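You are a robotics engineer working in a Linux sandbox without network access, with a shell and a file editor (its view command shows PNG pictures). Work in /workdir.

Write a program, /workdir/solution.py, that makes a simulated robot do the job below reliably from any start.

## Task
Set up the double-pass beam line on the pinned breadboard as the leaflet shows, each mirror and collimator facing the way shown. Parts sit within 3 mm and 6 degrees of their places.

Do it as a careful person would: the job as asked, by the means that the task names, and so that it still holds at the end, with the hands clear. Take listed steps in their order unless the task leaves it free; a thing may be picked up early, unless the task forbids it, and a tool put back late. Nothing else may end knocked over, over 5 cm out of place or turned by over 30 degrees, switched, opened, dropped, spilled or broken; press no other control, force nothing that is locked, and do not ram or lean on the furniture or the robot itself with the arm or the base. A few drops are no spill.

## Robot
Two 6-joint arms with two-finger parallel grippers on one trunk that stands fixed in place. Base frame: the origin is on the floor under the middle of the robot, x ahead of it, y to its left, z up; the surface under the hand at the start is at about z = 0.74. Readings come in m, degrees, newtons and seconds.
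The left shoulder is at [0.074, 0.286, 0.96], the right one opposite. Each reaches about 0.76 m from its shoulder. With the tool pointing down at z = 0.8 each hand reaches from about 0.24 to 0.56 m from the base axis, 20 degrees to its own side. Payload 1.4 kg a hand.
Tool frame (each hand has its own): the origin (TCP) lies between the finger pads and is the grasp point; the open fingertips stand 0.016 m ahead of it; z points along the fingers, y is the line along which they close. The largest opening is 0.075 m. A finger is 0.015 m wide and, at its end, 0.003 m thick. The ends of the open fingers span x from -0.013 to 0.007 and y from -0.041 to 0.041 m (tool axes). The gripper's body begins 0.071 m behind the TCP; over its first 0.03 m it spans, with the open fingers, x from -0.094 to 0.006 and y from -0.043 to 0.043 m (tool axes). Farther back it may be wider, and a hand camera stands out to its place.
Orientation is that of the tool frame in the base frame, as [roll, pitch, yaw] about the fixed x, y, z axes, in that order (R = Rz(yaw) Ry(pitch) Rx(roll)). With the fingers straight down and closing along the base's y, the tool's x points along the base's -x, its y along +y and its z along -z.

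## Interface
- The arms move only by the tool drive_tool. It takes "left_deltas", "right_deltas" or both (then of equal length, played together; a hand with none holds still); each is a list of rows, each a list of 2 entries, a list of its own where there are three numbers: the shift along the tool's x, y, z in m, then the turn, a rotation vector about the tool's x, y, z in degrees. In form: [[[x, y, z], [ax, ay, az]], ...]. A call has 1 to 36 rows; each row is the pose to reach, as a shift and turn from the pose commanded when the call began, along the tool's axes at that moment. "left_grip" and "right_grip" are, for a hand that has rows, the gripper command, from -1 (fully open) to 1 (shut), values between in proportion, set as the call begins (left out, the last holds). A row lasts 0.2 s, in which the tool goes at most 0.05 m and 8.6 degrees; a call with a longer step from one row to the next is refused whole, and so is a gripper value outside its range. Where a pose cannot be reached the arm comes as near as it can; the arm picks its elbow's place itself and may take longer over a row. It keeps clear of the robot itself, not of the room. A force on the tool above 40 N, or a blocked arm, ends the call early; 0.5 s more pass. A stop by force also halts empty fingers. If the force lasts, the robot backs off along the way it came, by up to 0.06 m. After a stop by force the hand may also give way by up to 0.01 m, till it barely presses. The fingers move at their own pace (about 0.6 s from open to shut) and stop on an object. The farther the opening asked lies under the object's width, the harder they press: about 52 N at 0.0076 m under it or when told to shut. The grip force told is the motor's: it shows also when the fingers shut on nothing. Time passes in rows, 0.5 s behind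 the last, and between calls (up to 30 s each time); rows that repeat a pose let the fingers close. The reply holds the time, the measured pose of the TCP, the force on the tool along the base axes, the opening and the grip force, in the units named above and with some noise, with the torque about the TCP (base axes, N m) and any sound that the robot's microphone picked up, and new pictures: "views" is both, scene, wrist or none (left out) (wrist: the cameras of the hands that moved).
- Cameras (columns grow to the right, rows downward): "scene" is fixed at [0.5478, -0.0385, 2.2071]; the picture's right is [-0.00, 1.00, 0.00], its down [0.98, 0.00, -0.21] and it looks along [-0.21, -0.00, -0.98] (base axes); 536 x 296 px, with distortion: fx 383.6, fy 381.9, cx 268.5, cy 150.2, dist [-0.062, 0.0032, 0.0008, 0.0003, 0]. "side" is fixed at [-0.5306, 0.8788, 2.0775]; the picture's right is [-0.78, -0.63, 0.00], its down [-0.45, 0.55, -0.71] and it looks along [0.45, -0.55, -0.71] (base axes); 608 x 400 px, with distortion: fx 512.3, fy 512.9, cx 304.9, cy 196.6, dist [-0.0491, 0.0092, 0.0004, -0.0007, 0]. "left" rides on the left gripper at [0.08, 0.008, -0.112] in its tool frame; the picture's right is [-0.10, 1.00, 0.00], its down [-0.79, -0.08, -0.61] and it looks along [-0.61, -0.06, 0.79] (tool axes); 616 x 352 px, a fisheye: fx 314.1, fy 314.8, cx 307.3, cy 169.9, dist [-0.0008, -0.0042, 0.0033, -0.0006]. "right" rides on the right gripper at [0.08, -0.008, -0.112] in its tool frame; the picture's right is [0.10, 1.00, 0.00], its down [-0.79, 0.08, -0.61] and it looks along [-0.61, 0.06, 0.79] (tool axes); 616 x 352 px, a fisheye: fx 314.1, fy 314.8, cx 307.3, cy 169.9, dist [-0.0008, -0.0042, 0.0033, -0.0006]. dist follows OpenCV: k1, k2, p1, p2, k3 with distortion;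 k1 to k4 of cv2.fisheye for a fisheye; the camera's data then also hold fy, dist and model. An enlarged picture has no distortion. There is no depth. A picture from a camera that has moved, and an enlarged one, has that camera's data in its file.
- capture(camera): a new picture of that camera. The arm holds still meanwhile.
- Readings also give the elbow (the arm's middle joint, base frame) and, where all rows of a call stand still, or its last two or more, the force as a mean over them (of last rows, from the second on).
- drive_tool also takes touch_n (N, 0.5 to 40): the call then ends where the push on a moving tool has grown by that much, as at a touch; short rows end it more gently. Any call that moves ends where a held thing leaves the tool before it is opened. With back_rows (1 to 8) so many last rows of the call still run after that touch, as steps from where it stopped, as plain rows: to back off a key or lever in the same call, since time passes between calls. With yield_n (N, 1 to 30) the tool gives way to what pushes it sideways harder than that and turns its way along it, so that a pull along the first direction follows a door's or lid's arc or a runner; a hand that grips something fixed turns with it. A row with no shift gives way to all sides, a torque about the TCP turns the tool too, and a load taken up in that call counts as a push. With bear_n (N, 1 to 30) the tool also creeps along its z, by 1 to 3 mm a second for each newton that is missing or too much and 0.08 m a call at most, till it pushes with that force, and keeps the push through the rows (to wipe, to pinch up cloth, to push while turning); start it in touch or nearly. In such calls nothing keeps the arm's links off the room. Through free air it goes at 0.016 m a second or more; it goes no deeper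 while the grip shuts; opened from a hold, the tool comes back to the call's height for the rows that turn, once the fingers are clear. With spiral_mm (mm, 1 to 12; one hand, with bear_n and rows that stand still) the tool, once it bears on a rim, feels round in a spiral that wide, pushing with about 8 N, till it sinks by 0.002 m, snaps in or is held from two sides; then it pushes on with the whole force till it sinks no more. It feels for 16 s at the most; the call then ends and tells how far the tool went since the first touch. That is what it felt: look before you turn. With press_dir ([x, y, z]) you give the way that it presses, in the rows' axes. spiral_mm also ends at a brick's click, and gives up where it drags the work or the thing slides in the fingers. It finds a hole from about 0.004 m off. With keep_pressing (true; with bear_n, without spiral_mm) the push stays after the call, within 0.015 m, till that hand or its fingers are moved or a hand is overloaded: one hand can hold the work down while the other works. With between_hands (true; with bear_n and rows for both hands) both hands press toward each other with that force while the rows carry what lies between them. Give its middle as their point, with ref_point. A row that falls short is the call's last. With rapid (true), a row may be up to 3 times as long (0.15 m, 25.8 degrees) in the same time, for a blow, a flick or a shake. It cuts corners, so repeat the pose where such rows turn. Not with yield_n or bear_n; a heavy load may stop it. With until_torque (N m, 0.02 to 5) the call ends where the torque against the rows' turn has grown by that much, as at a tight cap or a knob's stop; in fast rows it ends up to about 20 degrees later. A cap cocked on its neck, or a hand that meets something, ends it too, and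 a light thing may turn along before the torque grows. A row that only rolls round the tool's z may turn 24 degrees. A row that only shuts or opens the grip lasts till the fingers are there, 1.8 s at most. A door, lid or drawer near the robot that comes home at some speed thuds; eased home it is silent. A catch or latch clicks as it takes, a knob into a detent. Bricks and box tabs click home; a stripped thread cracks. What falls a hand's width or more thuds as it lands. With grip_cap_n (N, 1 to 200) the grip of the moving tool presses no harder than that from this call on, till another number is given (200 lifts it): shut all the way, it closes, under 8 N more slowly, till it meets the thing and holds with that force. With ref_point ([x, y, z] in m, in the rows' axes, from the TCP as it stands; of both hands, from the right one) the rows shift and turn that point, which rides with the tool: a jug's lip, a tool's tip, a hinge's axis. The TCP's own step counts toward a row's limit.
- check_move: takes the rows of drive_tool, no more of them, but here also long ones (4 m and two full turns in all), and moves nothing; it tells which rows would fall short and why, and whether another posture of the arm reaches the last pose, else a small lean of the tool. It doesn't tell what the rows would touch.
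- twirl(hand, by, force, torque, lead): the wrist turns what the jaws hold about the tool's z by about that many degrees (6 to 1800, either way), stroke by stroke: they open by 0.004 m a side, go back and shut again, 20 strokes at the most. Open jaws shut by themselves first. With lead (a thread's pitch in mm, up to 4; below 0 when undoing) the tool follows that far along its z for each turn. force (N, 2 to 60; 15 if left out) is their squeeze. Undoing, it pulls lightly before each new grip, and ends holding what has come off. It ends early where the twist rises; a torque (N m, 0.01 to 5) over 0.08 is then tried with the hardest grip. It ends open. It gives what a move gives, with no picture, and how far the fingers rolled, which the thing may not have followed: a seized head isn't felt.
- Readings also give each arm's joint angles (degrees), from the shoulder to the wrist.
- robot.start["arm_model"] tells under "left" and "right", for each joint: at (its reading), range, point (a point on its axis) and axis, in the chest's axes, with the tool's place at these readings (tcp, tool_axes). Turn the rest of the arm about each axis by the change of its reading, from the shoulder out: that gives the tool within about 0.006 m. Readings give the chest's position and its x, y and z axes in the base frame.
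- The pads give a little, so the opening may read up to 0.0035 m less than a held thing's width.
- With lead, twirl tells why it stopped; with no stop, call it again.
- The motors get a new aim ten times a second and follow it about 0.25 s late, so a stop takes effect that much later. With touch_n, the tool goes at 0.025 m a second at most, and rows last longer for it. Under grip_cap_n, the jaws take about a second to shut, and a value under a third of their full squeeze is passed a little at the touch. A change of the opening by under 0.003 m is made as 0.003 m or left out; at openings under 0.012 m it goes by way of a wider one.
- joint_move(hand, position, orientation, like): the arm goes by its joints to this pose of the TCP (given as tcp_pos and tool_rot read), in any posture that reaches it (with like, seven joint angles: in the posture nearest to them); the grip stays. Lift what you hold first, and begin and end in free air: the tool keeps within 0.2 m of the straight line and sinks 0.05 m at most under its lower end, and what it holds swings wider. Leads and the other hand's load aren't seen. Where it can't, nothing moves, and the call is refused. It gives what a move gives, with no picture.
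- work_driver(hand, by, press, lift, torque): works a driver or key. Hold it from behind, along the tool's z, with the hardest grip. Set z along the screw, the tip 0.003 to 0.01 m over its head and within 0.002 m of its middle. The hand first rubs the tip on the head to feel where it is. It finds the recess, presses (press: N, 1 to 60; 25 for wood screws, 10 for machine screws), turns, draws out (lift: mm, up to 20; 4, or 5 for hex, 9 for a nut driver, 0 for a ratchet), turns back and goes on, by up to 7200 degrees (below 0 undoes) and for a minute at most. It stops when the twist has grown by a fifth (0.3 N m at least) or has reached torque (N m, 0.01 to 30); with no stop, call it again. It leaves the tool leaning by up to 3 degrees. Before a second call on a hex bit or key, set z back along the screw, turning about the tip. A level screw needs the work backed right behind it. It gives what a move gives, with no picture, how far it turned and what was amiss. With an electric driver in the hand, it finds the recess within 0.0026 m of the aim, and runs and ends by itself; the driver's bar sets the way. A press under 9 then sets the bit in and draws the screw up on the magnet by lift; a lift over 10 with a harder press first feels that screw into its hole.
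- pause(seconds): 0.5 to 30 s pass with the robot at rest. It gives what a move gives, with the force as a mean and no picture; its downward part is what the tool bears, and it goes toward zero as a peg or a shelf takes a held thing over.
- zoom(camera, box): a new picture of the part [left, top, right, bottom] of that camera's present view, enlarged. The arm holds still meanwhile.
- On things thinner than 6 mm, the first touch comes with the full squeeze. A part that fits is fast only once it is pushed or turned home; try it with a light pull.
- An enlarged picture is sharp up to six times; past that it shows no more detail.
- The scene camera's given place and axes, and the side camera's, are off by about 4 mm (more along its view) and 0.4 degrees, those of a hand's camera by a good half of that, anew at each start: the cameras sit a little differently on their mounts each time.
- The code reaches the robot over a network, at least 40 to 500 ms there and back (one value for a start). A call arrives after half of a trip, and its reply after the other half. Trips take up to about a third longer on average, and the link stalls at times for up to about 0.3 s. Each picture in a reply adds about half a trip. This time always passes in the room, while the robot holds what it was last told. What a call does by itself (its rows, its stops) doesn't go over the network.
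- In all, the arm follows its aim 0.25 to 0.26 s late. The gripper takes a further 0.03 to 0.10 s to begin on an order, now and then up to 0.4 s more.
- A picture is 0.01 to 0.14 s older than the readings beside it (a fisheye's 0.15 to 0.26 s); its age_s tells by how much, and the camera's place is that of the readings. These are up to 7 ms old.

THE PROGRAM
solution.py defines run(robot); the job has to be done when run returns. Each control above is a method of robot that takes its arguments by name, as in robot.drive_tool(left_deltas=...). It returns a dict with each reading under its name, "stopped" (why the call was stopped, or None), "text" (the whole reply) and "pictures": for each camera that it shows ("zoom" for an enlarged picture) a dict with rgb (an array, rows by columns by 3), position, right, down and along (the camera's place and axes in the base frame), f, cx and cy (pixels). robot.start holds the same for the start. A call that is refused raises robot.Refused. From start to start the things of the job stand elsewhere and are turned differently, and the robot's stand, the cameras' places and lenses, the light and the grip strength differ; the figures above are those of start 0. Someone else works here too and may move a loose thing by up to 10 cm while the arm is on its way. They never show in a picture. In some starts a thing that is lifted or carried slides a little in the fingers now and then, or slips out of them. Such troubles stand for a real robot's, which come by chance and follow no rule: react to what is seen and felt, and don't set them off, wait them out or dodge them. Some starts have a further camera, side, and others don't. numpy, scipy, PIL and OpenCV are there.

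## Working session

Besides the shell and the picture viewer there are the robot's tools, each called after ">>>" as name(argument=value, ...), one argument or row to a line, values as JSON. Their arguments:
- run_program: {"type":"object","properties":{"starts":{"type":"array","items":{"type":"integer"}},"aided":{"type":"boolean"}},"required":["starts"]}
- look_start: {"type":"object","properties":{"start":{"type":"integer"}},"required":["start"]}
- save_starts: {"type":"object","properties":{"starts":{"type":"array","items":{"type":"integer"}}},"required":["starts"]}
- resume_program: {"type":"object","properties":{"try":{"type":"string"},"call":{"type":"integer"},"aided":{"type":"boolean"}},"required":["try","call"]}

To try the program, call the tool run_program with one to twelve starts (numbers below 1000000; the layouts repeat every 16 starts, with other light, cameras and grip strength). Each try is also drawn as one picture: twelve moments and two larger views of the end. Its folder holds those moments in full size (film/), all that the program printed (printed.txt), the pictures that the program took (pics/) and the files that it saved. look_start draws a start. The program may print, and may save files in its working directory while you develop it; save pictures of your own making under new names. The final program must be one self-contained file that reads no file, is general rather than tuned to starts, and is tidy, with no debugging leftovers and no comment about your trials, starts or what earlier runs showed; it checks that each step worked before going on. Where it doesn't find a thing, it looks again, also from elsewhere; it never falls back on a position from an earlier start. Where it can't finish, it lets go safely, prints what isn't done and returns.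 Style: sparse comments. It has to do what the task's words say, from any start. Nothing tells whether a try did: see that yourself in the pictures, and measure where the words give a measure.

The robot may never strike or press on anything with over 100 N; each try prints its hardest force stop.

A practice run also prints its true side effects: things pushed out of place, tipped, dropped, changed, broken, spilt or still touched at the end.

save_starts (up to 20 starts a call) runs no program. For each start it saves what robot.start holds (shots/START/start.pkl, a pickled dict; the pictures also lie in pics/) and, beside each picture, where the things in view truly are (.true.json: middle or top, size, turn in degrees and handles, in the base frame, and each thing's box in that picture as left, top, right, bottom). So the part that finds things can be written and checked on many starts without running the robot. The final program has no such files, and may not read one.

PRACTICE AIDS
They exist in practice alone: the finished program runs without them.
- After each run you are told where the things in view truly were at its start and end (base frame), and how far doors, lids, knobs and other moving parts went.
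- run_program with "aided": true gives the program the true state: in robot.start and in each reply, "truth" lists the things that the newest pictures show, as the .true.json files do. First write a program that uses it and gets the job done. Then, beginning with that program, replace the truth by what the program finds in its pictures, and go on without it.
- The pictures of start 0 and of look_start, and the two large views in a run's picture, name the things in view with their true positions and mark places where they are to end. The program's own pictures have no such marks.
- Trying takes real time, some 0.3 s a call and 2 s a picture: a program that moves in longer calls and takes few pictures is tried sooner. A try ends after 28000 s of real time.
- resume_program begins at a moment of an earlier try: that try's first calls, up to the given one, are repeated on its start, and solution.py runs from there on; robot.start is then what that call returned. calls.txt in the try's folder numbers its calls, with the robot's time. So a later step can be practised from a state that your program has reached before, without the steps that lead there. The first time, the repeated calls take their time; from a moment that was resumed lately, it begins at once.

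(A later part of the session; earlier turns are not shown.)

```bash
cat /tmp/a /tmp/b; top -b -n1 | head -12
```

```text
012_start2 leaflet [164.   0.  -8.] 0.9
   isolator OK [ 3.82 -1.17  0.57  0.69  1.    0.5 ]
   iris OK [ 2.85 -0.07  0.62  0.89  1.    0.29]
   shutter OK [ 3.55 -1.67  0.64  0.95  1.    0.41]
   output collimator OK [4.03 1.84 0.64 0.95 1.   0.57]
   green frame WRONG [ 5.27 -0.43  0.67  0.88  1.    0.48]
   modulator OK [4.1  1.27 0.54 0.94 1.   0.49]
   blue frame WRONG [ 5.68 -1.47  0.76  0.77  1.    0.33]
   yellow frame WRONG [ 5.33 -0.5   0.67  0.88  1.    0.48]
   splitter OK [ 3.35 -0.01  0.58  0.9   1.    0.  ]
   holder WRONG [7.78 0.47 0.64 0.95 1.   0.12]
   holder WRONG [600.55 -57.61   0.54   0.71   0.99   0.05]
   end mirror WRONG [5.18 0.23 0.53 0.94 1.   0.49]
   holder OK [ 3.79 -0.42  0.55  0.57  1.    0.12]
   holder OK [ 4.63 -0.32  0.65  0.88  1.    0.  ]
   input collimator WRONG [ 6.97 -0.81  0.71  0.81  1.    0.67]
  found 17 looks 357 rejected [0.49, 0.38, 0.47, 0.24, 0.23, 0.43, 0.25, 0.3, 0.23, 0.35, 0.22, 0.42, 0.26, 0.06, 0.3, 0.29, 0.27, 0.15, 0.11, 0.24, 0.28, 0.36, 0.08, 0.11, 0.41, 0.3, 0.14, 0.14, 0.32, 0.4, 0.14, 0.27, 0.28, 0.32, 0.35, 0.43, 0.23, 0.26, 0.28, 0.03, 0.29, 0.3, 0.24, 0.27, 0.34, 0.27, 0.28, 0.26, 0.42, 0.27, 0.23, 0.28, 0.27, 0.09, 0.3, 0.19, 0.27, 0.25, 0.08, 0.25, 0.18, 0.32, 0.17, 0.27, 0.25, 0.03, 0.16, 0.11, 0.34, 0.08, 0.31, 0.37, 0.32, 0.3, 0.14, 0.29, 0.15, 0.39, 0.25, 0.05, 0.13, 0.34, 0.46, 0.27, 0.16, 0.12, 0.34, 0.23, 0.16, 0.3, 0.26, 0.34, 0.35, 0.26, 0.3, 0.1, 0.35, 0.37, 0.12, 0.29, 0.32, 0.42, 0.2, 0.31, 0.33, 0.32, 0.12, 0.14, 0.27, 0.35, 0.22, 0.15, 0.1, 0.25, 0.34, 0.3, 0.2, 0.17, 0.05, 0.48, 0.06, 0.06, 0.04, 0.05, 0.06, 0.04, 0.09, 0.11, 0.04, 0.05, 0.05, 0.06, 0.09, 0.05, 0.12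, 0.04, 0.21, 0.04, 0.04, 0.04, 0.06, 0.1, 0.05, 0.08, 0.06, 0.05, 0.07, 0.08, 0.11, 0.08, 0.27, 0.11, 0.08, 0.08, 0.16, 0.11, 0.09, 0.12, 0.08, 0.05, 0.05, 0.03, 0.05, 0.05, 0.06, 0.05, 0.04, 0.04, 0.08, 0.1, 0.05, 0.12, 0.22, 0.03, 0.05, 0.09, 0.05, 0.06, 0.04, 0.1, 0.03, 0.05, 0.04, 0.05, 0.13, 0.02, 0.05, 0.04, 0.11, 0.05, 0.09, 0.04, 0.08, 0.05, 0.28, 0.02, 0.02, 0.08, 0.03, 0.02, 0.03, 0.02, 0.12, 0.02, 0.04, 0.08, 0.12, 0.29, 0.06, 0.23, 0.07, 0.12, 0.09, 0.08, 0.05, 0.23, 0.09, 0.24, 0.03, 0.05, 0.07, 0.05, 0.08, 0.14, 0.04, 0.01, 0.07, 0.09, 0.12, 0.3, 0.11, 0.05, 0.09, 0.29, 0.09, 0.07, 0.03, 0.09, 0.09, 0.03, 0.04, 0.0, 0.31, 0.05, 0.07, 0.03, 0.04, 0.1, 0.13, 0.07, 0.05, 0.04, 0.09, 0.03, 0.39, 0.05, 0.02, 0.04, 0.04, 0.14, 0.07, 0.03, 0.11, 0.4, 0.05, 0.03, 0.02, 0.27, 0.05, 0.12, 0.05, 0.0, 0.03, 0.05, 0.12, 0.09, 0.07, 0.12, 0.11, 0.4, 0.08, 0.08, 0.04, 0.09, 0.03, 0.06, 0.09, 0.1, 0.02, 0.03, 0.13, 0.04, 0.14, 0.05, 0.04, 0.07, 0.09, 0.12, 0.08, 0.07, 0.39, 0.09, 0.09, 0.05] t 81
013_start17 leaflet [192.  60.  -5.] 0.9
   yellow frame WRONG [ 5.67 -1.09  0.73  0.95  1.    0.  ]
   isolator WRONG [5.18 0.6  0.59 0.83 1.   0.41]
   red frame WRONG [ 6.46 -1.05  0.72  0.92  1.    0.29]
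   input collimator WRONG [6.47 2.44 0.6  0.94 1.   0.58]
   green frame WRONG [ 5.58 -0.42  0.75  0.95  1.    0.  ]
   blue frame WRONG [ 6.38 -0.57  0.73  0.92  1.    0.  ]
   output collimator OK [4.26 0.37 0.58 0.93 1.   0.53]
   folding mirror OK [4.2  1.09 0.56 0.99 1.   0.4 ]
   splitter OK [3.02 1.59 0.58 0.83 1.   0.  ]
   iris WRONG [166.76  77.51   0.5    0.6    1.     0.22]
   holder WRONG [ 5.77 -0.04  0.57  0.8   1.    0.21]
   end mirror OK [2.83 1.46 0.55 0.89 1.   0.47]
   holder WRONG [7.32 0.71 0.57 0.92 1.   0.  ]
   holder WRONG [398.73 -17.75   0.53   0.61   0.99   0.  ]
  found 16 looks 1000 rejected [0.37, 0.47, 0.28, 0.28, 0.35, 0.4, 0.3, 0.47, 0.45, 0.25, 0.43, 0.4, 0.48, 0.31, 0.47, 0.38, 0.24, 0.37, 0.48, 0.25, 0.42, 0.34, 0.34, 0.48, 0.41, 0.46, 0.38, 0.42, 0.31, 0.46, 0.21, 0.37, 0.46, 0.25, 0.48, 0.36, 0.12, 0.33, 0.29, 0.26, 0.31, 0.33, 0.36, 0.33, 0.26, 0.32, 0.04, 0.28, 0.27, 0.24, 0.25, 0.34, 0.29, 0.04, 0.2, 0.17, 0.26, 0.32, 0.3, 0.34, 0.27, 0.25, 0.33, 0.28, 0.29, 0.22, 0.23, 0.16, 0.29, 0.07, 0.3, 0.16, 0.2, 0.25, 0.28, 0.13, 0.27, 0.3, 0.12, 0.26, 0.42, 0.32, 0.29, 0.18, 0.04, 0.28, 0.15, 0.19, 0.26, 0.28, 0.05, 0.13, 0.32, 0.22, 0.33, 0.18, 0.26, 0.32, 0.3, 0.03, 0.08, 0.27, 0.36, 0.25, 0.15, 0.25, 0.21, 0.25, 0.23, 0.25, 0.31, 0.27, 0.04, 0.36, 0.25, 0.13, 0.2, 0.28, 0.3, 0.27, 0.23, 0.19, 0.28, 0.22, 0.3, 0.25, 0.31, 0.27, 0.3, 0.18, 0.21, 0.25, 0.32, 0.16, 0.33, 0.25, 0.14, 0.15, 0.05, 0.36, 0.08, 0.08, 0.21, 0.26, 0.15, 0.32, 0.18, 0.09, 0.23, 0.33, 0.27, 0.36, 0.31, 0.35, 0.3, 0.23, 0.06, 0.3, 0.23, 0.32, 0.09, 0.24, 0.27, 0.14, 0.31, 0.45, 0.33, 0.21, 0.3, 0.31, 0.29, 0.43, 0.33, 0.35, 0.33, 0.29, 0.37, 0.44, 0.32, 0.33, 0.2, 0.39, 0.34, 0.21, 0.32, 0.29, 0.33, 0.21, 0.32, 0.35, 0.34, 0.33, 0.18, 0.29, 0.07, 0.38, 0.33, 0.31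, 0.32, 0.32, 0.25, 0.33, 0.25, 0.34, 0.34, 0.31, 0.1, 0.34, 0.33, 0.16, 0.36, 0.32, 0.29, 0.31, 0.44, 0.05, 0.33, 0.25, 0.33, 0.26, 0.23, 0.15, 0.26, 0.28, 0.25, 0.28, 0.25, 0.33, 0.3, 0.25, 0.28, 0.27, 0.32, 0.36, 0.13, 0.29, 0.26, 0.3, 0.3, 0.22, 0.34, 0.3, 0.17, 0.31, 0.3, 0.34, 0.27, 0.21, 0.29, 0.28, 0.29, 0.05, 0.35, 0.34, 0.32, 0.19, 0.28, 0.45, 0.2, 0.27, 0.2, 0.3, 0.08, 0.04, 0.33, 0.29, 0.35, 0.28, 0.27, 0.25, 0.22, 0.32, 0.04, 0.11, 0.23, 0.25, 0.3, 0.24, 0.12, 0.08, 0.24, 0.33, 0.33, 0.2, 0.33, 0.28, 0.28, 0.23, 0.2, 0.32, 0.15, 0.01, 0.05, 0.25, 0.27, 0.13, 0.26, 0.3, 0.2, 0.04, 0.28, 0.3, 0.29, 0.37, 0.31, 0.3, 0.25, 0.03, 0.06, 0.23, 0.18, 0.21, 0.33, 0.35, 0.09, 0.24, 0.07, 0.29, 0.24, 0.35, 0.07, 0.11, 0.07, 0.19, 0.07, 0.34, 0.16, 0.21, 0.16, 0.36, 0.24, 0.28, 0.05, 0.23, 0.08, 0.08, 0.44, 0.29, 0.26, 0.09, 0.07, 0.09, 0.05, 0.04, 0.05, 0.13, 0.06, 0.02, 0.07, 0.04, 0.32, 0.02, 0.32, 0.18, 0.06, 0.33, 0.12, 0.1, 0.12, 0.33, 0.12, 0.13, 0.21, 0.11, ('MISS', 'shutter', 0.32, 0.19), 0.33, ('MISS', 'shutter', 0.37, 0.22), 0.11, 0.12, 0.1, 0.02, 0.12, 0.12, 0.12, 0.11, 0.07, 0.03, 0.03, 0.03, 0.07, 0.1, 0.1, 0.05, 0.12, 0.06, 0.23, 0.17, 0.11, 0.02, 0.06, 0.04, 0.05, 0.05, ('MISS', 'shutter', 0.24, 0.18), 0.1, 0.11, 0.08, 0.05, 0.08, 0.09, 0.07, 0.09, 0.07, 0.04, 0.06, 0.04, 0.07, 0.11, 0.12, 0.05, 0.08, 0.05, 0.05, 0.07, 0.06, 0.08, 0.15, 0.04, 0.09, 0.07, 0.07, 0.1, 0.03, 0.04, 0.09, 0.07, 0.07, 0.09, 0.05, 0.04, 0.07, 0.07, 0.07, 0.16, 0.06, 0.1, 0.08, 0.09, 0.09, 0.03, 0.09, 0.07, 0.05, 0.2, 0.04, 0.07, 0.13, 0.08, 0.03, 0.04, 0.03, 0.06, 0.02, 0.05, 0.02, 0.02, 0.03, 0.04, 0.02, 0.02, 0.04, 0.05, 0.02, 0.04, 0.1, 0.03, 0.04, 0.05, 0.02, 0.04, 0.04, 0.02, 0.03, 0.04, 0.08, 0.08, 0.02, 0.03, 0.03, 0.04, 0.02, 0.02, 0.04, 0.05, 0.03, 0.02, 0.04, 0.06, 0.05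, 0.06, 0.07, 0.27, 0.09, 0.19, 0.12, 0.05, 0.02, 0.05, 0.0, 0.03, 0.04, 0.02, 0.01, 0.17, 0.06, 0.02, 0.08, 0.13, 0.21, 0.06, 0.02, 0.02, 0.05, 0.04, 0.04, 0.13, 0.03, 0.13, 0.3, 0.08, 0.04, 0.05, 0.1, 0.03, 0.03, 0.08, 0.21, 0.02, 0.07, 0.03, 0.03, 0.18, 0.05, 0.04, 0.05, 0.12, 0.04, 0.08, 0.07, 0.03, 0.04, 0.04, 0.07, 0.03, 0.06, 0.02, 0.06, 0.12, 0.02, 0.05, 0.04, 0.05, 0.07, 0.02, 0.04, 0.04, 0.02, 0.02, 0.06, 0.04, 0.1, 0.05, 0.07, 0.04, 0.02, 0.06, 0.07, 0.1, 0.05, 0.02, 0.03, 0.04, 0.04, 0.02, 0.02, 0.07, 0.02, 0.04, 0.04, 0.09, 0.04, 0.05, 0.03, 0.08, 0.08, 0.06, 0.03, 0.04, 0.04, 0.04, 0.02, 0.02, 0.05, 0.1, 0.06, 0.1, 0.06, 0.02, 0.05, 0.07, 0.04, 0.07, 0.05, 0.06, 0.04, 0.07, 0.06, 0.08, 0.07, 0.13, 0.05, 0.0, 0.04, 0.02, 0.1, 0.23, 0.03, 0.06, 0.04, 0.08, 0.17, 0.03, 0.08, 0.12, 0.06, 0.04, 0.08, 0.06, 0.08, 0.05, 0.05, 0.05, 0.04, 0.06, 0.1, 0.03, 0.06, 0.06, 0.02, 0.02, 0.05, 0.03, 0.05, 0.04, 0.22, 0.04, 0.02, 0.02, 0.1, 0.03, 0.14, 0.06, 0.03, 0.08, 0.01, 0.03, 0.05, 0.02, 0.04, 0.07, 0.08, 0.0, 0.03, 0.03, 0.05, 0.07, 0.03, 0.03, 0.12, 0.05, 0.21, 0.07, 0.05, 0.05, 0.03, 0.04, 0.1, 0.08, 0.06, 0.02, 0.05, 0.11, 0.12, 0.03, 0.2, 0.12, 0.33, 0.12, 0.33, 0.13, 0.21, 0.07, ('MISS', 'shutter', 0.32, 0.19), 0.33, 0.11, ('MISS', 'shutter', 0.37, 0.22), 0.12, 0.02, 0.04, 0.12, 0.07, 0.06, 0.07, 0.12, 0.02, 0.03, 0.07, 0.04, 0.03, 0.04, 0.03, 0.09, 0.07, 0.02, 0.1, 0.04, 0.05, 0.06, 0.06, 0.06, 0.02, 0.07, 0.02, 0.04, 0.04, 0.05, 0.1, 0.04, 0.09, 0.05, 0.06, 0.04, 0.04, 0.07, 0.04, 0.05, 0.07, 0.06, 0.12, 0.1, 0.06, 0.23, 0.02, 0.02, 0.17, 0.07, 0.11, 0.07, 0.02, 0.05, 0.06, 0.04, ('MISS', 'shutter', 0.24, 0.18), 0.1, 0.05, 0.05, 0.11, 0.05, 0.08, 0.09, 0.02, 0.04, 0.06, 0.01, 0.07, 0.07, 0.04, 0.11, 0.05, 0.08, 0.12, 0.04, 0.03, 0.06, 0.08, 0.06, 0.07, 0.05, 0.15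, 0.22, 0.03, 0.03, 0.04, 0.09, 0.01, 0.09, 0.05, 0.08, 0.07, 0.05, 0.01, 0.16, 0.02, 0.07, 0.06, 0.1, 0.07, 0.07, 0.09, 0.02, 0.21, 0.04, 0.09, 0.07, 0.05, 0.05, 0.07, 0.05, 0.13, 0.07, 0.02, 0.03, 0.03] t 173
013_start20 leaflet [158. -75.   1.] 0.8
   isolator OK [ 2.79 -0.7   0.62  0.9   1.    0.41]
   holder OK [2.49 0.06 0.63 0.95 1.   0.35]
   folding mirror OK [ 4.01 -0.2   0.6   0.99  1.    0.54]
   output collimator OK [3.56 1.95 0.57 0.96 1.   0.53]
   modulator WRONG [5.32 0.15 0.63 0.94 1.   0.26]
   end mirror OK [2.19 0.02 0.61 0.94 1.   0.4 ]
   splitter WRONG [200.37  32.3    0.51   0.44   1.     0.33]
   input collimator OK [3.64 0.89 0.63 0.87 1.   0.59]
   shutter WRONG [ 5.88 -4.46  0.56  0.8   1.    0.  ]
   holder WRONG [ 5.98 -0.7   0.69  0.4   1.    0.  ]
  found 17 looks 594 rejected [0.32, 0.35, 0.32, 0.26, 0.18, 0.35, 0.37, 0.32, 0.16, 0.28, 0.33, 0.24, 0.25, 0.11, 0.31, 0.3, 0.36, 0.27, 0.38, 0.33, 0.31, 0.08, 0.34, 0.43, 0.25, 0.4, 0.36, 0.11, 0.28, 0.34, 0.31, 0.07, 0.26, 0.33, ('MISS', 'holder', 0.29, 0.45), 0.08, 0.32, 0.09, 0.37, 0.32, 0.3, 0.04, 0.27, 0.18, 0.29, 0.19, 0.29, 0.36, ('MISS', 'holder', 0.3, 0.45), 0.31, 0.34, 0.04, 0.39, 0.37, 0.3, 0.35, 0.34, 0.29, 0.31, 0.41, 0.34, 0.3, 0.36, 0.33, 0.27, 0.35, 0.29, 0.28, 0.43, 0.26, 0.23, 0.39, 0.14, 0.33, 0.27, 0.24, 0.27, 0.35, 0.32, 0.27, 0.32, 0.33, 0.28, 0.31, 0.37, 0.3, 0.21, 0.27, 0.31, 0.19, 0.33, 0.24, 0.02, 0.04, 0.12, 0.34, 0.39, 0.31, 0.02, 0.33, 0.0, 0.3, 0.3, 0.34, 0.31, 0.07, 0.08, 0.02, 0.31, 0.4, 0.32, 0.3, 0.35, 0.3, 0.36, 0.36, 0.11, 0.36, 0.18, 0.35, 0.38, 0.32, 0.32, 0.32, 0.33, 0.31, 0.28, 0.32, 0.33, 0.11, 0.07, 0.11, 0.3, 0.32, 0.3, 0.36, 0.39, 0.37, 0.3, 0.36, 0.34, 0.36, 0.31, 0.37, 0.35, 0.3, 0.38, 0.39, 0.39, 0.08, 0.34, 0.41, 0.31, 0.34, 0.33, 0.35, 0.4, 0.4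, 0.11, 0.34, 0.02, 0.27, 0.26, 0.29, 0.28, 0.33, 0.36, 0.08, 0.28, 0.29, 0.35, 0.33, 0.31, 0.28, 0.33, 0.25, 0.33, 0.37, 0.3, 0.36, 0.3, 0.27, 0.33, 0.19, 0.33, 0.32, 0.32, 0.39, 0.24, 0.34, 0.28, 0.39, 0.36, 0.38, 0.33, 0.34, 0.34, 0.33, 0.33, 0.32, 0.28, 0.28, 0.27, 0.32, 0.37, 0.21, 0.43, 0.26, 0.33, 0.27, 0.28, 0.28, 0.3, ('MISS', 'holder', 0.35, 0.5), 0.43, 0.27, 0.3, 0.2, 0.38, 0.36, 0.32, 0.29, 0.34, 0.35, 0.41, 0.33, 0.31, 0.34, 0.32, 0.16, 0.31, 0.32, 0.28, 0.26, 0.37, 0.27, 0.29, 0.27, 0.31, 0.3, 0.3, 0.32, 0.19, 0.27, 0.22, 0.35, 0.35, 0.35, 0.26, 0.3, 0.3, 0.31, 0.28, 0.23, 0.33, 0.3, 0.31, 0.34, 0.27, 0.28, 0.41, 0.37, 0.29, 0.26, 0.3, 0.38, 0.26, 0.34, 0.28, 0.26, 0.07, 0.08, 0.31, 0.25, 0.28, 0.29, 0.32, 0.11, 0.4, 0.3, 0.3, 0.36, 0.36, 0.36, 0.38, 0.32, 0.32, 0.31, 0.32, 0.09, 0.3, 0.3, 0.26, 0.09, 0.39, 0.37, 0.36, 0.44, 0.26, 0.38, 0.39, 0.38, 0.43, 0.35, 0.31, 0.34, 0.39, 0.23, 0.27, 0.29, 0.28, 0.37, 0.31, 0.37, 0.1, 0.31, 0.25, 0.3, 0.12, 0.41, 0.37, 0.34, 0.34, 0.39, 0.31, 0.42, 0.38, 0.31, 0.39, 0.17, 0.38, 0.3, 0.32, 0.28, 0.3, 0.29, 0.21, 0.32, 0.26, 0.32, 0.28, 0.41, 0.36, 0.3, 0.32, 0.13, ('MISS', 'holder', 0.35, 0.5), 0.27, 0.31, 0.04, ('MISS', 'holder', 0.45, 0.72), 0.41, 0.33, 0.33, 0.34, 0.43, 0.16, 0.31, 0.32, 0.39, 0.34, 0.32, 0.27, 0.39, 0.31, 0.3, 0.06, 0.33, ('MISS', 'holder', 0.4, 0.53), 0.19, 0.19, 0.22, 0.38, 0.26, 0.11, 0.3, 0.3, 0.27, 0.41, 0.3, 0.31, ('MISS', 'holder', 0.41, 0.49), 0.33, 0.29, 0.3, 0.31, 0.38, 0.34, 0.26, 0.24, ('MISS', 'holder', 0.45, 0.72), 0.24, 0.25, 0.36, 0.11, 0.36, 0.32, 0.35, 0.32, 0.11, 0.25, 0.35, 0.37, 0.32, 0.11, 0.33, 0.32, 0.27, 0.11, 0.07, 0.32, 0.36, 0.39, 0.37, 0.3, 0.36, 0.37, 0.34, 0.36, 0.26, 0.38, 0.36, 0.24, 0.3, 0.39, 0.35, 0.42, 0.31, 0.08, 0.34, 0.39, 0.43, 0.4, 0.35, 0.25, 0.28, 0.11, 0.34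, 0.09, 0.29, 0.2, 0.37, 0.26, 0.36, 0.11, 0.29, 0.33, 0.12, ('MISS', 'holder', 0.3, 0.5), 0.32, 0.33, 0.33, 0.37, 0.36, 0.38, 0.33, 0.3, 0.19, 0.32, 0.32, 0.36, 0.33, 0.33, 0.39, 0.38, 0.33, 0.37, 0.39, 0.27, 0.34, 0.33, 0.39, 0.3, 0.34, 0.27, 0.32, 0.27, 0.33, 0.26, 0.34, 0.37, 0.31, 0.28, 0.21, 0.27, 0.31, 0.44, 0.3, 0.29, 0.41, 0.43, 0.17, 0.25, 0.29, 0.35, 0.28, 0.34, 0.26, 0.28, 0.0, 0.39, 0.29, 0.3, 0.3, 0.14, 0.27, 0.27, 0.22, 0.35, 0.32, 0.24, 0.23, 0.27, 0.31, 0.22, 0.25, 0.28, 0.34, 0.37, 0.38, 0.28, 0.32, 0.24, 0.34, 0.29, 0.29, 0.34, 0.31, 0.26, 0.09, 0.32, 0.4] t 115
013_start22 leaflet [182.  63.   0.] 0.8
   yellow frame WRONG [ 6.59 -2.09  0.74  0.92  1.    0.73]
   blue frame WRONG [ 6.92 -0.86  0.77  0.92  1.    0.77]
   output collimator WRONG [ 5.87 -2.17  0.61  0.97  1.    0.6 ]
   folding mirror WRONG [6.11 0.66 0.6  0.99 1.   0.44]
   input collimator WRONG [ 5.41 -1.4   0.72  0.9   1.    0.67]
   red frame WRONG [ 7.06 -1.17  0.77  0.92  1.    0.32]
   green frame WRONG [ 6.58 -1.15  0.73  0.89  1.    0.  ]
   splitter OK [ 4.93 -1.21  0.53  0.97  1.    0.  ]
   iris WRONG [259.79  13.7    0.51   0.88   1.     0.39]
   isolator WRONG [ 6.82 -0.98  0.59  0.79  1.    0.  ]
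   holder WRONG [5.24 0.49 0.66 0.87 1.   0.14]
   shutter WRONG [ 5.48 -0.53  0.67  0.81  1.    0.  ]
   end mirror OK [4.44 3.18 0.57 0.89 1.   0.45]
   holder WRONG [6.55 0.79 0.8  0.96 1.   0.  ]
   holder WRONG [ 5.25 -0.57  0.63  0.51  1.    0.  ]
  found 17 looks 386 rejected [0.34, 0.48, 0.33, 0.35, 0.3, 0.47, 0.49, 0.21, 0.48, 0.32, 0.5, 0.33, 0.36, 0.32, 0.38, 0.47, 0.33, 0.36, 0.39, 0.38, 0.37, 0.31, 0.38, 0.32, 0.35, 0.34, 0.38, 0.33, 0.26, 0.36, 0.25, 0.14, 0.34, 0.35, 0.34, 0.37, 0.33, 0.1, 0.33, 0.28, 0.34, 0.37, 0.34, 0.16, 0.35, 0.29, 0.25, 0.33, 0.37, 0.34, 0.29, 0.27, 0.32, 0.29, 0.34, 0.29, 0.34, 0.22, 0.2, 0.3, 0.09, 0.31, 0.36, 0.31, 0.31, 0.28, 0.33, 0.33, 0.25, 0.36, 0.36, 0.29, 0.18, 0.28, 0.26, 0.3, 0.03, 0.49, 0.26, 0.28, 0.35, 0.17, 0.25, 0.31, 0.1, 0.34, 0.23, 0.35, 0.14, 0.3, 0.28, 0.26, 0.29, 0.24, 0.33, 0.21, 0.32, 0.21, 0.16, 0.25, 0.42, 0.22, 0.04, 0.24, 0.19, 0.16, 0.21, 0.28, 0.02, 0.22, 0.02, 0.28, 0.37, 0.31, 0.22, 0.3, 0.29, 0.36, 0.35, 0.32, 0.33, 0.28, 0.29, 0.21, 0.28, 0.24, 0.25, 0.21, 0.32, 0.04, 0.2, 0.22, 0.22, 0.31, 0.16, 0.1, 0.29, 0.35, 0.17, 0.25, 0.27, 0.09, 0.16, 0.21, 0.3, 0.3, 0.33, 0.38, 0.32, 0.3, 0.29, 0.31, 0.3, 0.31, 0.25, 0.38, 0.31, 0.29, 0.27, 0.29, 0.26, 0.35, 0.3, 0.36, 0.32, 0.3, 0.32, 0.35, 0.33, 0.33, 0.32, 0.29, 0.35, 0.25, 0.06, 0.37, 0.3, 0.32, 0.23, 0.32, 0.32, 0.29, 0.31, 0.33, 0.34, 0.33, 0.34, 0.36, 0.14, 0.3, 0.04, 0.34, 0.27, 0.36, 0.24, 0.33, 0.31, 0.25, 0.3, 0.3, 0.25, 0.31, 0.35, 0.37, 0.33, 0.19, 0.25, 0.34, 0.32, 0.3, 0.29, 0.34, 0.36, 0.33, 0.36, 0.28, 0.24, 0.27, 0.25, 0.36, 0.23, 0.25, 0.31, 0.31, 0.27, 0.3, 0.28, 0.24, 0.34, 0.29, 0.28, 0.18, 0.26, 0.28, 0.33, 0.26, 0.3, 0.36, 0.19, 0.35, 0.25, 0.3, 0.33, 0.24, 0.21, 0.35, 0.33, 0.42, 0.21, 0.32, 0.25, 0.24, 0.27, 0.23, 0.19, 0.34, 0.2,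 0.2, 0.21, 0.37, 0.35, 0.26, 0.22, 0.22, 0.23, 0.07, 0.36, 0.22, 0.15, 0.28, 0.23, 0.32, 0.36, 0.29, 0.24, 0.39, 0.27, 0.28, 0.3, 0.29, 0.35, 0.25, 0.21, 0.32, 0.0, 0.21, 0.22, 0.06, 0.22, 0.34, 0.35, 0.03, 0.21, 0.2, 0.33, 0.28, 0.17, 0.24, 0.25, 0.18, 0.3, 0.39, 0.26, 0.34, 0.23, 0.36, 0.31, 0.29, 0.3, 0.4, 0.08, 0.25, 0.33, 0.3, 0.27, 0.19, 0.3, 0.29, 0.38, 0.38, 0.33, 0.24, 0.36, 0.3, 0.35, 0.31, 0.41, 0.21, 0.22, 0.32, 0.07, 0.22, 0.31] t 89
< truncated lines 63-78 >
...5, 0.37, 0.2, 0.2, 0.25, 0.29, 0.4, 0.33, 0.16, 0.4, 0.16, 0.26, 0.34, 0.08, 0.24, 0.2, 0.13, 0.23, 0.23, 0.24, 0.34, 0.31] t 106
012_start9 leaflet [194. -63.   1.] 0.9
   green frame WRONG [ 6.22 -0.48  0.76  0.94  1.    0.38]
   yellow frame WRONG [ 6.28 -1.11  0.77  0.95  1.    0.34]
   folding mirror WRONG [ 5.12 -0.18  0.69  0.99  1.    0.54]
   red frame WRONG [ 6.49 -0.51  0.78  0.9   1.    0.33]
   output collimator OK [ 4.96 -0.03  0.68  0.95  1.    0.65]
   holder WRONG [5.47 0.03 0.66 0.95 1.   0.4 ]
   blue frame WRONG [ 6.54 -1.05  0.8   0.92  1.    0.  ]
   modulator WRONG [ 6.95 -0.32  0.65  0.92  1.    0.27]
   holder WRONG [144.5   63.97   0.51   0.53   0.55   0.44]
   isolator WRONG [ 5.28 -0.33  0.55  0.7   1.    0.47]
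   end mirror WRONG [5.53 1.43 0.68 0.89 1.   0.52]
   holder WRONG [ 6.71 -0.96  0.63  0.79  1.    0.46]
   holder WRONG [ 5.02 -1.4   0.68  0.48  1.    0.38]
   input collimator WRONG [   7.55 -179.7     0.63    0.93    1.      0.43]
  found 17 looks 207 rejected [0.3, 0.41, 0.3, 0.38, 0.21, 0.33, 0.32, 0.36, 0.35, 0.33, 0.32, 0.31, 0.38, 0.37, 0.35, 0.29, 0.21, 0.43, 0.22, 0.38, 0.34, 0.42, 0.41, 0.37, 0.37, 0.32, 0.24, 0.36, 0.22, 0.36, 0.37, 0.4, 0.42, 0.37, 0.41, 0.33, 0.34, 0.36, 0.27, 0.38, 0.27, 0.22, 0.03, 0.37, 0.27, 0.39, 0.35, 0.27, 0.27, 0.36, 0.31, 0.19, 0.17, 0.43, 0.29, 0.35, 0.19, 0.31, 0.3, 0.34, 0.33, 0.36, 0.33, 0.34, 0.3, 0.36, 0.37, 0.23, 0.4, 0.33, 0.21, 0.18, 0.06, 0.22, 0.26, 0.23, 0.25, 0.27, 0.32, 0.31, 0.37, 0.26, 0.2, 0.3, 0.24, 0.17, 0.05, 0.32, 0.3, 0.16, 0.14, 0.12, 0.33, 0.37, 0.43, 0.33, 0.3, 0.35, 0.35, 0.32, 0.35, 0.36, 0.35, 0.36, 0.31, 0.35, 0.46, 0.37, 0.08, 0.39, 0.24, 0.09, 0.33, 0.19, 0.27, 0.3, 0.38, 0.33, 0.31, 0.19, 0.27, 0.23, 0.33, 0.32, 0.29, 0.29, 0.49, 0.22, 0.36, 0.15, 0.29, 0.35, 0.33, 0.25, 0.31, 0.24, 0.08, 0.36, 0.28, 0.21, 0.36, 0.42, 0.2, 0.31, 0.37, 0.33, 0.37, 0.09, 0.27, 0.48, 0.38, 0.2, 0.34, 0.27, 0.31, 0.27, 0.3, 0.09, 0.4, 0.21, 0.08, 0.36, 0.29, 0.47, 0.33, 0.31, 0.33, 0.13, 0.35, 0.25, 0.22, 0.15, 0.25, 0.2, 0.27, 0.31, 0.19, 0.24, 0.34, 0.37, 0.4, 0.31, 0.24, 0.41, 0.24, 0.27, 0.37, 0.35, 0.32, 0.29] t 73
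013_start19 leaflet [182.  27.   0.] 1.0
   output collimator OK [ 4.07 -0.99  0.64  0.94  1.    0.58]
   isolator OK [ 3.38 -2.14  0.6   0.73  1.    0.38]
   iris OK [2.16 1.78 0.53 0.98 1.   0.34]
   splitter OK [ 3.34 -2.25  0.55  0.96  1.    0.  ]
   modulator OK [3.49 0.11 0.61 0.91 1.   0.  ]
   folding mirror OK [ 3.77 -0.2   0.58  0.98  1.    0.44]
   holder OK [2.7  0.85 0.63 0.94 1.   0.  ]
   end mirror OK [ 4.8  -0.82  0.61  0.89  1.    0.54]
   holder OK [ 4.97 -0.55  0.64  0.96  1.    0.  ]
   holder OK [3.73 0.8  0.62 0.97 1.   0.  ]
   input collimator OK [4.91 1.26 0.6  0.95 1.   0.55]
  found 17 looks 175 rejected [0.27, 0.28, 0.3, 0.25, 0.18, 0.22, 0.18, 0.04, 0.24, 0.29, 0.28, 0.22, 0.25, 0.28, 0.28, 0.2, 0.25, 0.24, 0.18, 0.37, 0.26, 0.3, 0.35, 0.32, 0.26, 0.27, 0.31, 0.24, 0.29, 0.1, 0.34, 0.35, 0.2, 0.24, 0.25, 0.27, 0.08, 0.27, 0.29, 0.26, 0.24, 0.07, 0.34, 0.13, 0.37, 0.28, 0.28, 0.22, 0.3, 0.28, 0.33, 0.29, 0.25, 0.38, 0.25, 0.3, 0.29, 0.29, 0.28, 0.36, 0.1, 0.24, 0.25, 0.35, 0.2, 0.29, 0.26, 0.18, 0.27, 0.25, 0.12, 0.23, 0.23, 0.32, 0.17, 0.14, 0.18, 0.28, 0.38, 0.28, 0.35, 0.32, 0.21, 0.28, 0.33, 0.32, 0.26, 0.2, 0.27, 0.22, 0.27, 0.29, 0.27, 0.28, 0.22, 0.26, 0.08, 0.08, 0.26, 0.29, 0.29, 0.25, 0.35, 0.34, 0.29, 0.06, 0.15, 0.26, 0.1, 0.3, 0.34, 0.18, 0.03, 0.18, 0.25, 0.07, 0.29, 0.24, 0.24, 0.17, 0.19, 0.17, 0.28, 0.18, 0.3, 0.37, 0.12, 0.21, 0.02, 0.31, 0.18, 0.19, 0.07, 0.24, 0.07, 0.35, 0.28, 0.1, 0.04, 0.08, 0.09] t 61
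013_start21 leaflet [126. -66.  -8.] 0.8
   yellow frame WRONG [ 5.85 -2.65  0.73  0.95  1.    0.  ]
   red frame WRONG [ 6.32 -1.16  0.77  0.95  1.    0.44]
   output collimator OK [4.11 0.13 0.63 0.94 1.   0.59]
   blue frame WRONG [ 6.4  -2.06  0.71  0.95  1.    0.  ]
   isolator OK [3.35 0.03 0.56 0.71 1.01 0.33]
   folding mirror WRONG [ 6.29 -0.3   0.54  0.99  1.    0.45]
   green frame WRONG [ 5.94 -1.06  0.72  0.94  1.    0.  ]
   modulator OK [3.25 2.75 0.51 0.87 1.   0.35]
   input collimator WRONG [ 6.64 -1.18  0.56  0.77  1.    0.53]
   holder OK [ 3.64 -0.79  0.61  0.96  1.    0.45]
   splitter OK [2.47 3.55 0.54 0.83 1.   0.  ]
   holder WRONG [ 5.04 -1.12  0.61  0.9   1.    0.46]
   holder WRONG [8.04 0.82 0.65 0.95 1.   0.5 ]
   end mirror OK [2.53 0.44 0.62 0.89 1.   0.37]
   iris WRONG [5.02 0.57 0.58 0.92 1.   0.35]
   shutter OK [2.61 2.32 0.59 0.95 1.   0.32]
  found 17 looks 326 rejected [('MISS', 'modulator', 0.5, 0.88), 0.36, 0.3, 0.32, 0.3, 0.26, 0.41, 0.45, 0.42, 0.27, 0.33, 0.34, 0.34, 0.37, 0.35, 0.29, 0.35, 0.37, 0.31, 0.34, 0.37, 0.27, 0.37, 0.32, 0.34, 0.34, 0.43, 0.36, 0.39, 0.45, 0.22, 0.35, 0.23, 0.27, 0.28, 0.26, 0.33, 0.41, 0.17, 0.35, 0.29, 0.41, 0.16, 0.21, 0.16, 0.33, 0.25, 0.43, 0.29, 0.31, 0.23, 0.09, 0.28, 0.28, 0.41, 0.28, 0.36, 0.37, 0.24, 0.37, 0.37, 0.04, 0.33, 0.3, 0.34, 0.32, 0.47, 0.37, 0.32, 0.44, 0.35, 0.38, 0.32, 0.3, 0.23, 0.35, 0.38, 0.38, 0.39, 0.37, 0.23, 0.45, 0.24, 0.15, 0.27, 0.2, 0.37, 0.12, 0.44, 0.42, 0.35, 0.25, 0.29, 0.44, 0.43, 0.33, 0.16, 0.41, 0.42, 0.31, 0.2, 0.33, 0.31, 0.4, 0.43, 0.3, 0.29, 0.37, 0.34, 0.28, 0.42, 0.35, 0.24, 0.29, 0.2, 0.19, 0.26, 0.31, 0.3, 0.34, 0.26, 0.36, 0.34, 0.26, 0.09, 0.42, 0.31, 0.34, 0.32, 0.3, 0.38, 0.29, 0.13, 0.37, 0.23, 0.27, 0.18, 0.29, 0.23, 0.31, 0.24, 0.42, 0.34, 0.33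, 0.39, 0.32, 0.35, 0.44, 0.24, 0.24, 0.34, 0.49, 0.39, 0.24, 0.34, 0.31, 0.35, 0.33, 0.29, 0.37, 0.39, 0.26, 0.42, 0.4, 0.31, 0.34, 0.37, 0.32, 0.33, 0.35, 0.36, 0.18, 0.08, 0.34, 0.36, 0.34, 0.47, 0.37, 0.35, 0.49, 0.44, 0.21, 0.29, 0.35, 0.42, 0.47, 0.07, 0.09, 0.33, 0.43, 0.23, 0.36, 0.34, 0.33, 0.37, 0.24, 0.3, 0.37, 0.36, 0.29, 0.32, 0.35, 0.39, 0.35, 0.3, 0.32, 0.36, 0.46, 0.41, 0.37, 0.37, 0.35, 0.32, 0.44, 0.33, 0.38, 0.47, 0.32, 0.37, 0.43, 0.47, 0.49, 0.33, 0.25, 0.29, 0.2, 0.27, 0.29, 0.17, 0.38, 0.47, 0.21, 0.25, 0.24, 0.27, 0.29, 0.26, 0.35, 0.3, 0.47, 0.35, 0.21, 0.31, 0.31, 0.29, 0.28, 0.34, 0.42, 0.29, 0.47, 0.27, 0.34, 0.37, 0.34, 0.38, 0.25, 0.3, 0.18, 0.27, 0.27, 0.19, 0.29, 0.37, 0.3, 0.29, 0.21, 0.47, 0.29, 0.25, 0.4, 0.23, 0.18, 0.23, 0.21, 0.24, 0.37, 0.2, 0.23, 0.2, 0.16, 0.22, 0.27, 0.32, 0.31, 0.08, 0.2, 0.22, 0.04, 0.22, 0.11, 0.29, 0.22, 0.32] t 105
013_start23 leaflet [172.  96.   7.] 0.8
   isolator WRONG [6.07 0.84 0.61 0.87 1.   0.52]
   output collimator WRONG [  5.25 178.01   0.6    0.88   1.     0.59]
   yellow frame WRONG [ 6.13 -1.1   0.76  0.91  1.    0.  ]
   red frame WRONG [ 6.4  -0.75  0.79  0.9   1.    0.34]
   green frame WRONG [ 6.   -0.49  0.77  0.9   1.    0.  ]
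   blue frame WRONG [ 6.42 -0.62  0.77  0.9   1.    0.  ]
   modulator WRONG [7.15 1.57 0.68 0.93 1.   0.  ]
   holder WRONG [5.37 0.45 0.75 0.95 1.   0.53]
   holder WRONG [ 5.08 -0.78  0.72  0.53  1.    0.53]
   splitter WRONG [274.2  -28.73   0.59   0.69   1.     0.47]
   holder WRONG [ 6.7  -0.48  0.55  0.94  0.35  0.42]
   end mirror WRONG [5.37 1.16 0.6  0.89 1.   0.52]
   iris OK [ 3.63 -2.3   0.58  0.93  1.    0.26]
   input collimator WRONG [5.55 2.59 0.66 0.92 1.   0.6 ]
   holder WRONG [7.3  0.09 0.59 0.95 1.   0.  ]
   shutter WRONG [ 5.02 -0.44  0.65  0.95  1.    0.  ]
  found 17 looks 190 rejected [0.38, 0.41, 0.45, 0.24, 0.43, 0.3, 0.33, 0.48, 0.47, 0.42, 0.46, 0.36, 0.46, 0.24, 0.46, 0.25, 0.3, 0.2, 0.43, 0.43, 0.36, 0.44, 0.46, 0.43, 0.38, 0.45, 0.45, 0.46, 0.31, 0.15, 0.43, 0.48, 0.42, 0.42, 0.25, 0.42, 0.38, 0.4, 0.4, 0.34, 0.46, 0.33, 0.3, 0.32, 0.44, 0.11, 0.44, 0.39, 0.29, 0.47, 0.39, 0.47, 0.28, 0.46, 0.28, 0.28, 0.39, 0.26, 0.46, 0.27, 0.46, 0.22, 0.25, 0.37, 0.2, 0.36, 0.38, 0.19, 0.28, 0.22, 0.46, 0.26, 0.44, 0.11, 0.43, 0.31, 0.08, 0.19, 0.2, 0.39, 0.36, 0.28, 0.42, 0.11, 0.23, 0.34, 0.36, 0.37, 0.36, 0.3, 0.25, 0.27, 0.37, 0.41, 0.39, 0.47, 0.33, 0.35, 0.29, 0.19, ('MISS', 'iris', 0.34, 0.59), 0.24, 0.24, 0.38, 0.32, 0.3, 0.22, 0.34, 0.11, 0.14, 0.25, 0.38, 0.26, 0.24, 0.39, 0.26, 0.15, 0.27, 0.24, 0.16, 0.18, 0.21, 0.2, 0.2, 0.24, 0.23, 0.3, 0.35, 0.44, 0.32, 0.29, 0.24, 0.3, 0.23, 0.34, 0.37, 0.35, 0.22, 0.39, 0.3, 0.15, 0.48, 0.32, 0.38, 0.39, 0.31, 0.37, 0.26, 0.21, 0.41, 0.36, 0.26, 0.13, 0.4, 0.29, 0.22, 0.02, 0.3, 0.14, 0.09, 0.17, 0.3, 0.43, 0.31, 0.17, 0.36, 0.3, 0.03, 0.03, 0.05, 0.05] t 64
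013_start27 leaflet [186. -51.  -3.] 0.9
   output collimator OK [ 3.75 -0.63  0.57  0.93  1.    0.52]
   folding mirror OK [ 3.63 -0.17  0.54  0.98  1.    0.47]
   modulator OK [ 3.76 -0.75  0.56  0.97  1.    0.5 ]
   iris OK [ 4.43 -0.32  0.58  0.87  1.    0.34]
   yellow frame WRONG [5.03 3.77 0.58 0.77 1.   0.3 ]
   blue frame OK [4.41 5.06 0.62 0.88 1.   0.23]
   holder OK [4.87 0.12 0.58 0.91 1.   0.43]
   end mirror WRONG [ 5.19 -0.2   0.65  0.89  1.    0.55]
   holder OK [4.32 0.07 0.6  0.89 1.   0.  ]
   isolator WRONG [6.47 0.2  0.58 0.84 1.   0.  ]
   input collimator WRONG [ 5.97 -1.26  0.66  0.97  1.    0.44]
   holder WRONG [5.75 0.34 0.62 0.98 1.   0.  ]
  found 17 looks 324 rejected [0.23, 0.21, 0.28, 0.26, 0.2, 0.11, 0.32, 0.23, 0.3, 0.33, 0.16, 0.3, 0.29, 0.35, 0.46, 0.32, 0.28, 0.3, 0.42, 0.32, 0.04, 0.35, 0.35, 0.34, 0.35, 0.34, 0.32, 0.4, 0.31, 0.38, 0.39, 0.28, 0.23, 0.37, 0.33, 0.1, 0.39, 0.11, 0.04, 0.35, 0.37, 0.37, 0.29, 0.36, 0.36, 0.26, 0.34, 0.35, 0.34, 0.38, 0.37, 0.33, 0.39, 0.3, 0.19, 0.31, 0.3, 0.08, 0.26, 0.37, 0.27, 0.34, 0.24, 0.36, 0.28, 0.23, 0.24, 0.24, 0.33, 0.22, 0.14, 0.29, 0.37, 0.23, 0.31, 0.31, 0.3, 0.21, 0.43, 0.3, 0.15, 0.29, 0.17, 0.36, 0.28, 0.17, 0.26, 0.33, 0.21, 0.29, 0.41, 0.39, 0.41, 0.39, 0.39, 0.38, 0.29, 0.16, 0.2, 0.23, 0.14, 0.32, 0.42, 0.16, 0.21, 0.42, 0.27, 0.21, 0.35, 0.28, 0.3, 0.15, 0.33, 0.32, 0.31, 0.15, 0.31, 0.3, 0.23, 0.33, 0.36, 0.29, 0.35, 0.22, 0.33, 0.35, 0.29, 0.34, 0.26, 0.34, 0.3, 0.27, 0.34, 0.34, 0.25, 0.31, 0.35, 0.43, 0.29, 0.18, 0.34, 0.04, 0.31, 0.34, 0.08, 0.32, 0.04, 0.35, 0.3, 0.31, 0.3, 0.33, 0.42, 0.32, 0.29, 0.36, 0.13, 0.47, 0.23, 0.31, 0.34, 0.29, 0.09, 0.38, 0.38, 0.35, 0.3, 0.32, 0.07, 0.29, 0.34, 0.12, 0.4, 0.3, 0.12, 0.28, 0.34, 0.22, 0.24, 0.18, 0.36, 0.37, 0.33, 0.36, 0.36, 0.23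, 0.36, 0.32, 0.26, 0.35, 0.2, 0.29, 0.28, 0.27, 0.35, 0.22, 0.38, 0.33, 0.08, 0.42, 0.44, 0.26, 0.22, 0.3, 0.33, 0.09, 0.33, 0.27, 0.23, 0.05, 0.25, 0.27, 0.36, 0.35, 0.23, 0.31, 0.27, 0.33, 0.25, 0.21, 0.29, 0.28, 0.25, 0.2, 0.24, 0.04, 0.33, 0.31, 0.23, 0.28, 0.28, 0.24, 0.32, 0.19, 0.31, 0.36, 0.31, 0.35, 0.26, 0.32, 0.23, 0.27, 0.13, 0.2, 0.29, 0.3, 0.28, 0.3, 0.35, 0.22, 0.25, 0.03, 0.23, 0.23, 0.04, 0.14, 0.3, 0.24, 0.33, 0.27, 0.32, 0.29, 0.36, 0.19, 0.02, 0.15, 0.15, 0.02, 0.27, 0.29, 0.2, 0.33, 0.24, 0.14, 0.26, 0.25, 0.22, 0.23, 0.24, 0.32, 0.13, 0.29, 0.27, 0.3, 0.17, 0.18, 0.27, 0.26] t 101
013_start29 leaflet [190. -81.  -5.] 0.8
   yellow frame WRONG [ 5.87 -1.92  0.71  0.95  1.    0.  ]
   blue frame WRONG [ 6.38 -2.6   0.69  0.92  1.    0.66]
   output collimator OK [ 4.77 -0.43  0.58  0.97  1.    0.54]
   shutter WRONG [ 5.4  -0.34  0.6   0.9   1.    0.15]
   folding mirror WRONG [ 5.07 -0.01  0.68  0.99  1.    0.57]
   green frame WRONG [ 6.02 -1.01  0.69  0.95  1.    0.  ]
   iris WRONG [6.85 0.19 0.75 0.88 1.   0.49]
   isolator WRONG [ 6.75 -0.23  0.59  0.8   1.    0.28]
   red frame WRONG [ 6.55 -2.06  0.67  0.92  1.    0.3 ]
   modulator OK [ 4.62 -3.32  0.54  0.96  1.    0.39]
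   input collimator WRONG [6.95 0.93 0.62 0.94 1.   0.56]
   holder WRONG [ 6.41 -0.49  0.63  0.97  1.    0.43]
   holder WRONG [ 5.34 -0.01  0.67  0.92  1.    0.4 ]
   end mirror WRONG [ 5.49 -2.04  0.53  0.89  1.    0.53]
   holder OK [3.65 1.03 0.62 0.76 1.   0.  ]
   holder OK [ 4.92 -0.91  0.6   0.66  1.    0.  ]
  found 17 looks 392 rejected [0.37, 0.32, 0.38, 0.38, 0.21, 0.36, 0.33, 0.31, 0.37, 0.4, 0.34, 0.33, 0.37, 0.31, 0.37, 0.33, 0.35, 0.31, 0.39, 0.29, 0.35, 0.3, 0.3, 0.32, 0.21, 0.22, 0.32, 0.34, 0.33, 0.31, 0.38, 0.37, 0.27, 0.31, 0.39, 0.25, 0.27, 0.34, 0.33, 0.28, 0.37, 0.37, 0.33, 0.29, 0.3, 0.19, 0.29, 0.17, 0.33, 0.34, 0.31, 0.31, 0.29, 0.19, 0.33, 0.35, 0.4, 0.36, 0.31, 0.33, 0.32, 0.3, 0.19, 0.38, 0.27, 0.33, 0.36, 0.41, 0.08, 0.3, 0.25, 0.38, 0.31, 0.28, 0.25, 0.16, 0.27, 0.35, 0.33, 0.48, 0.27, 0.24, 0.24, 0.34, 0.27, 0.25, 0.25, 0.35, 0.36, 0.32, 0.04, 0.19, 0.23, 0.32, 0.29, 0.37, 0.26, 0.29, 0.33, 0.35, 0.29, 0.38, 0.17, 0.35, 0.38, 0.24, 0.25, 0.34, 0.3, 0.22, 0.23, 0.31, 0.21, 0.31, 0.25, 0.27, 0.31, 0.32, 0.27, 0.32, 0.35, 0.36, 0.37, 0.35, 0.26, 0.29, 0.33, 0.32, 0.31, 0.27, 0.24, 0.35, 0.3, 0.32, 0.37, 0.26, 0.3, 0.37, 0.37, 0.21, 0.26, 0.3, 0.31, 0.27, 0.37, 0.23, 0.26, 0.22, 0.33, 0.21, 0.32, 0.28, 0.03, 0.06, 0.33, 0.32, 0.37, 0.29, 0.18, 0.33, 0.19, 0.39, 0.32, 0.32, 0.29, 0.29, 0.27, 0.09, 0.26, 0.27, 0.24, 0.37, 0.28, 0.28, 0.35, 0.38, 0.27, 0.3, 0.25, 0.25, 0.35, 0.33, 0.26, 0.32, 0.29, 0.32, 0.25, 0.32, 0.34, 0.35, 0.27, 0.2, 0.32, 0.29, 0.3, 0.32, 0.08, 0.34, 0.36, 0.27, 0.35, 0.3, 0.33, 0.37, 0.31, 0.15, 0.32, 0.05, 0.27, 0.35, 0.32, 0.32, 0.23, 0.34, 0.32, 0.3, 0.3, 0.29, 0.28, 0.32, 0.37, 0.29, 0.25, 0.3, 0.18, 0.34, 0.27, 0.32, 0.33, 0.32, 0.33, 0.31, 0.31, 0.33, 0.27, 0.27, 0.28, 0.24, 0.34, 0.28, 0.32, 0.32, 0.35, 0.35, 0.36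, 0.26, 0.26, 0.29, 0.3, 0.3, 0.28, 0.28, 0.25, 0.29, 0.33, 0.3, 0.26, 0.24, ('MISS', 'holder', 0.43, 0.66), 0.21, 0.31, 0.29, 0.28, 0.31, 0.21, 0.23, 0.18, 0.26, 0.06, 0.26, 0.3, 0.24, 0.25, 0.25, 0.27, 0.35, 0.28, 0.35, 0.19, 0.32, 0.21, 0.26, 0.32, 0.19, 0.21, 0.26, 0.17, 0.09, 0.29, 0.13, 0.33, 0.35, 0.27, 0.34, 0.42, 0.29, 0.22, 0.4, 0.28, 0.32, 0.21, 0.31, 0.26, 0.3, 0.26, 0.21, 0.37, 0.31, 0.23, 0.33, 0.16, 0.2, 0.18, 0.34, 0.41, 0.21, 0.13, 0.1, 0.24, 0.2, 0.3, 0.18, 0.45, 0.24, 0.3, 0.33, 0.06, 0.06, 0.26, 0.06, 0.29, 0.08, 0.13, 0.38, 0.39, 0.3, 0.31, 0.18, 0.32, 0.29, 0.33, 0.19, 0.22, 0.39, 0.08, 0.39, 0.28, 0.3] t 98
top - 08:38:58 up  1:15,  0 users,  load average: 4.00, 3.48, 1.99
Tasks: 84 total, 3 running, 81 sleep, 0 d-sleep, 0 stopped, 0 zombie
%Cpu(s):100.0 us,  0.0 sy,  0.0 ni,  0.0 id,  0.0 wa,  0.0 hi,  0.0 si,  0.0 st 
MiB Mem :   3984.7 total,   3145.2 free,    549.5 used,    514.6 buff/cache     
MiB Swap:      0.0 total,      0.0 free,      0.0 used.   3435.2 avail Mem 

  PID USER      PR  NI    VIRT    RES    SHR S  %CPU  %MEM     TIME+ COMMAND
 2805 agent     20   0  524372 152712  52884 R  99.2   3.7   9:39.64 python3.13
 2806 agent     20   0  524404 152868  53012 R  99.2   3.7   9:39.91 python3.13
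    1 root      10 -10   65632  13320   9900 S   0.0   0.3   0:20.43 process_a+
    2 root      20   0       0      0      0 S   0.0   0.0   0:00.00 kthreadd
    3 root      20   0       0      0      0 S   0.0   0.0   0:00.00 pool_work+
```

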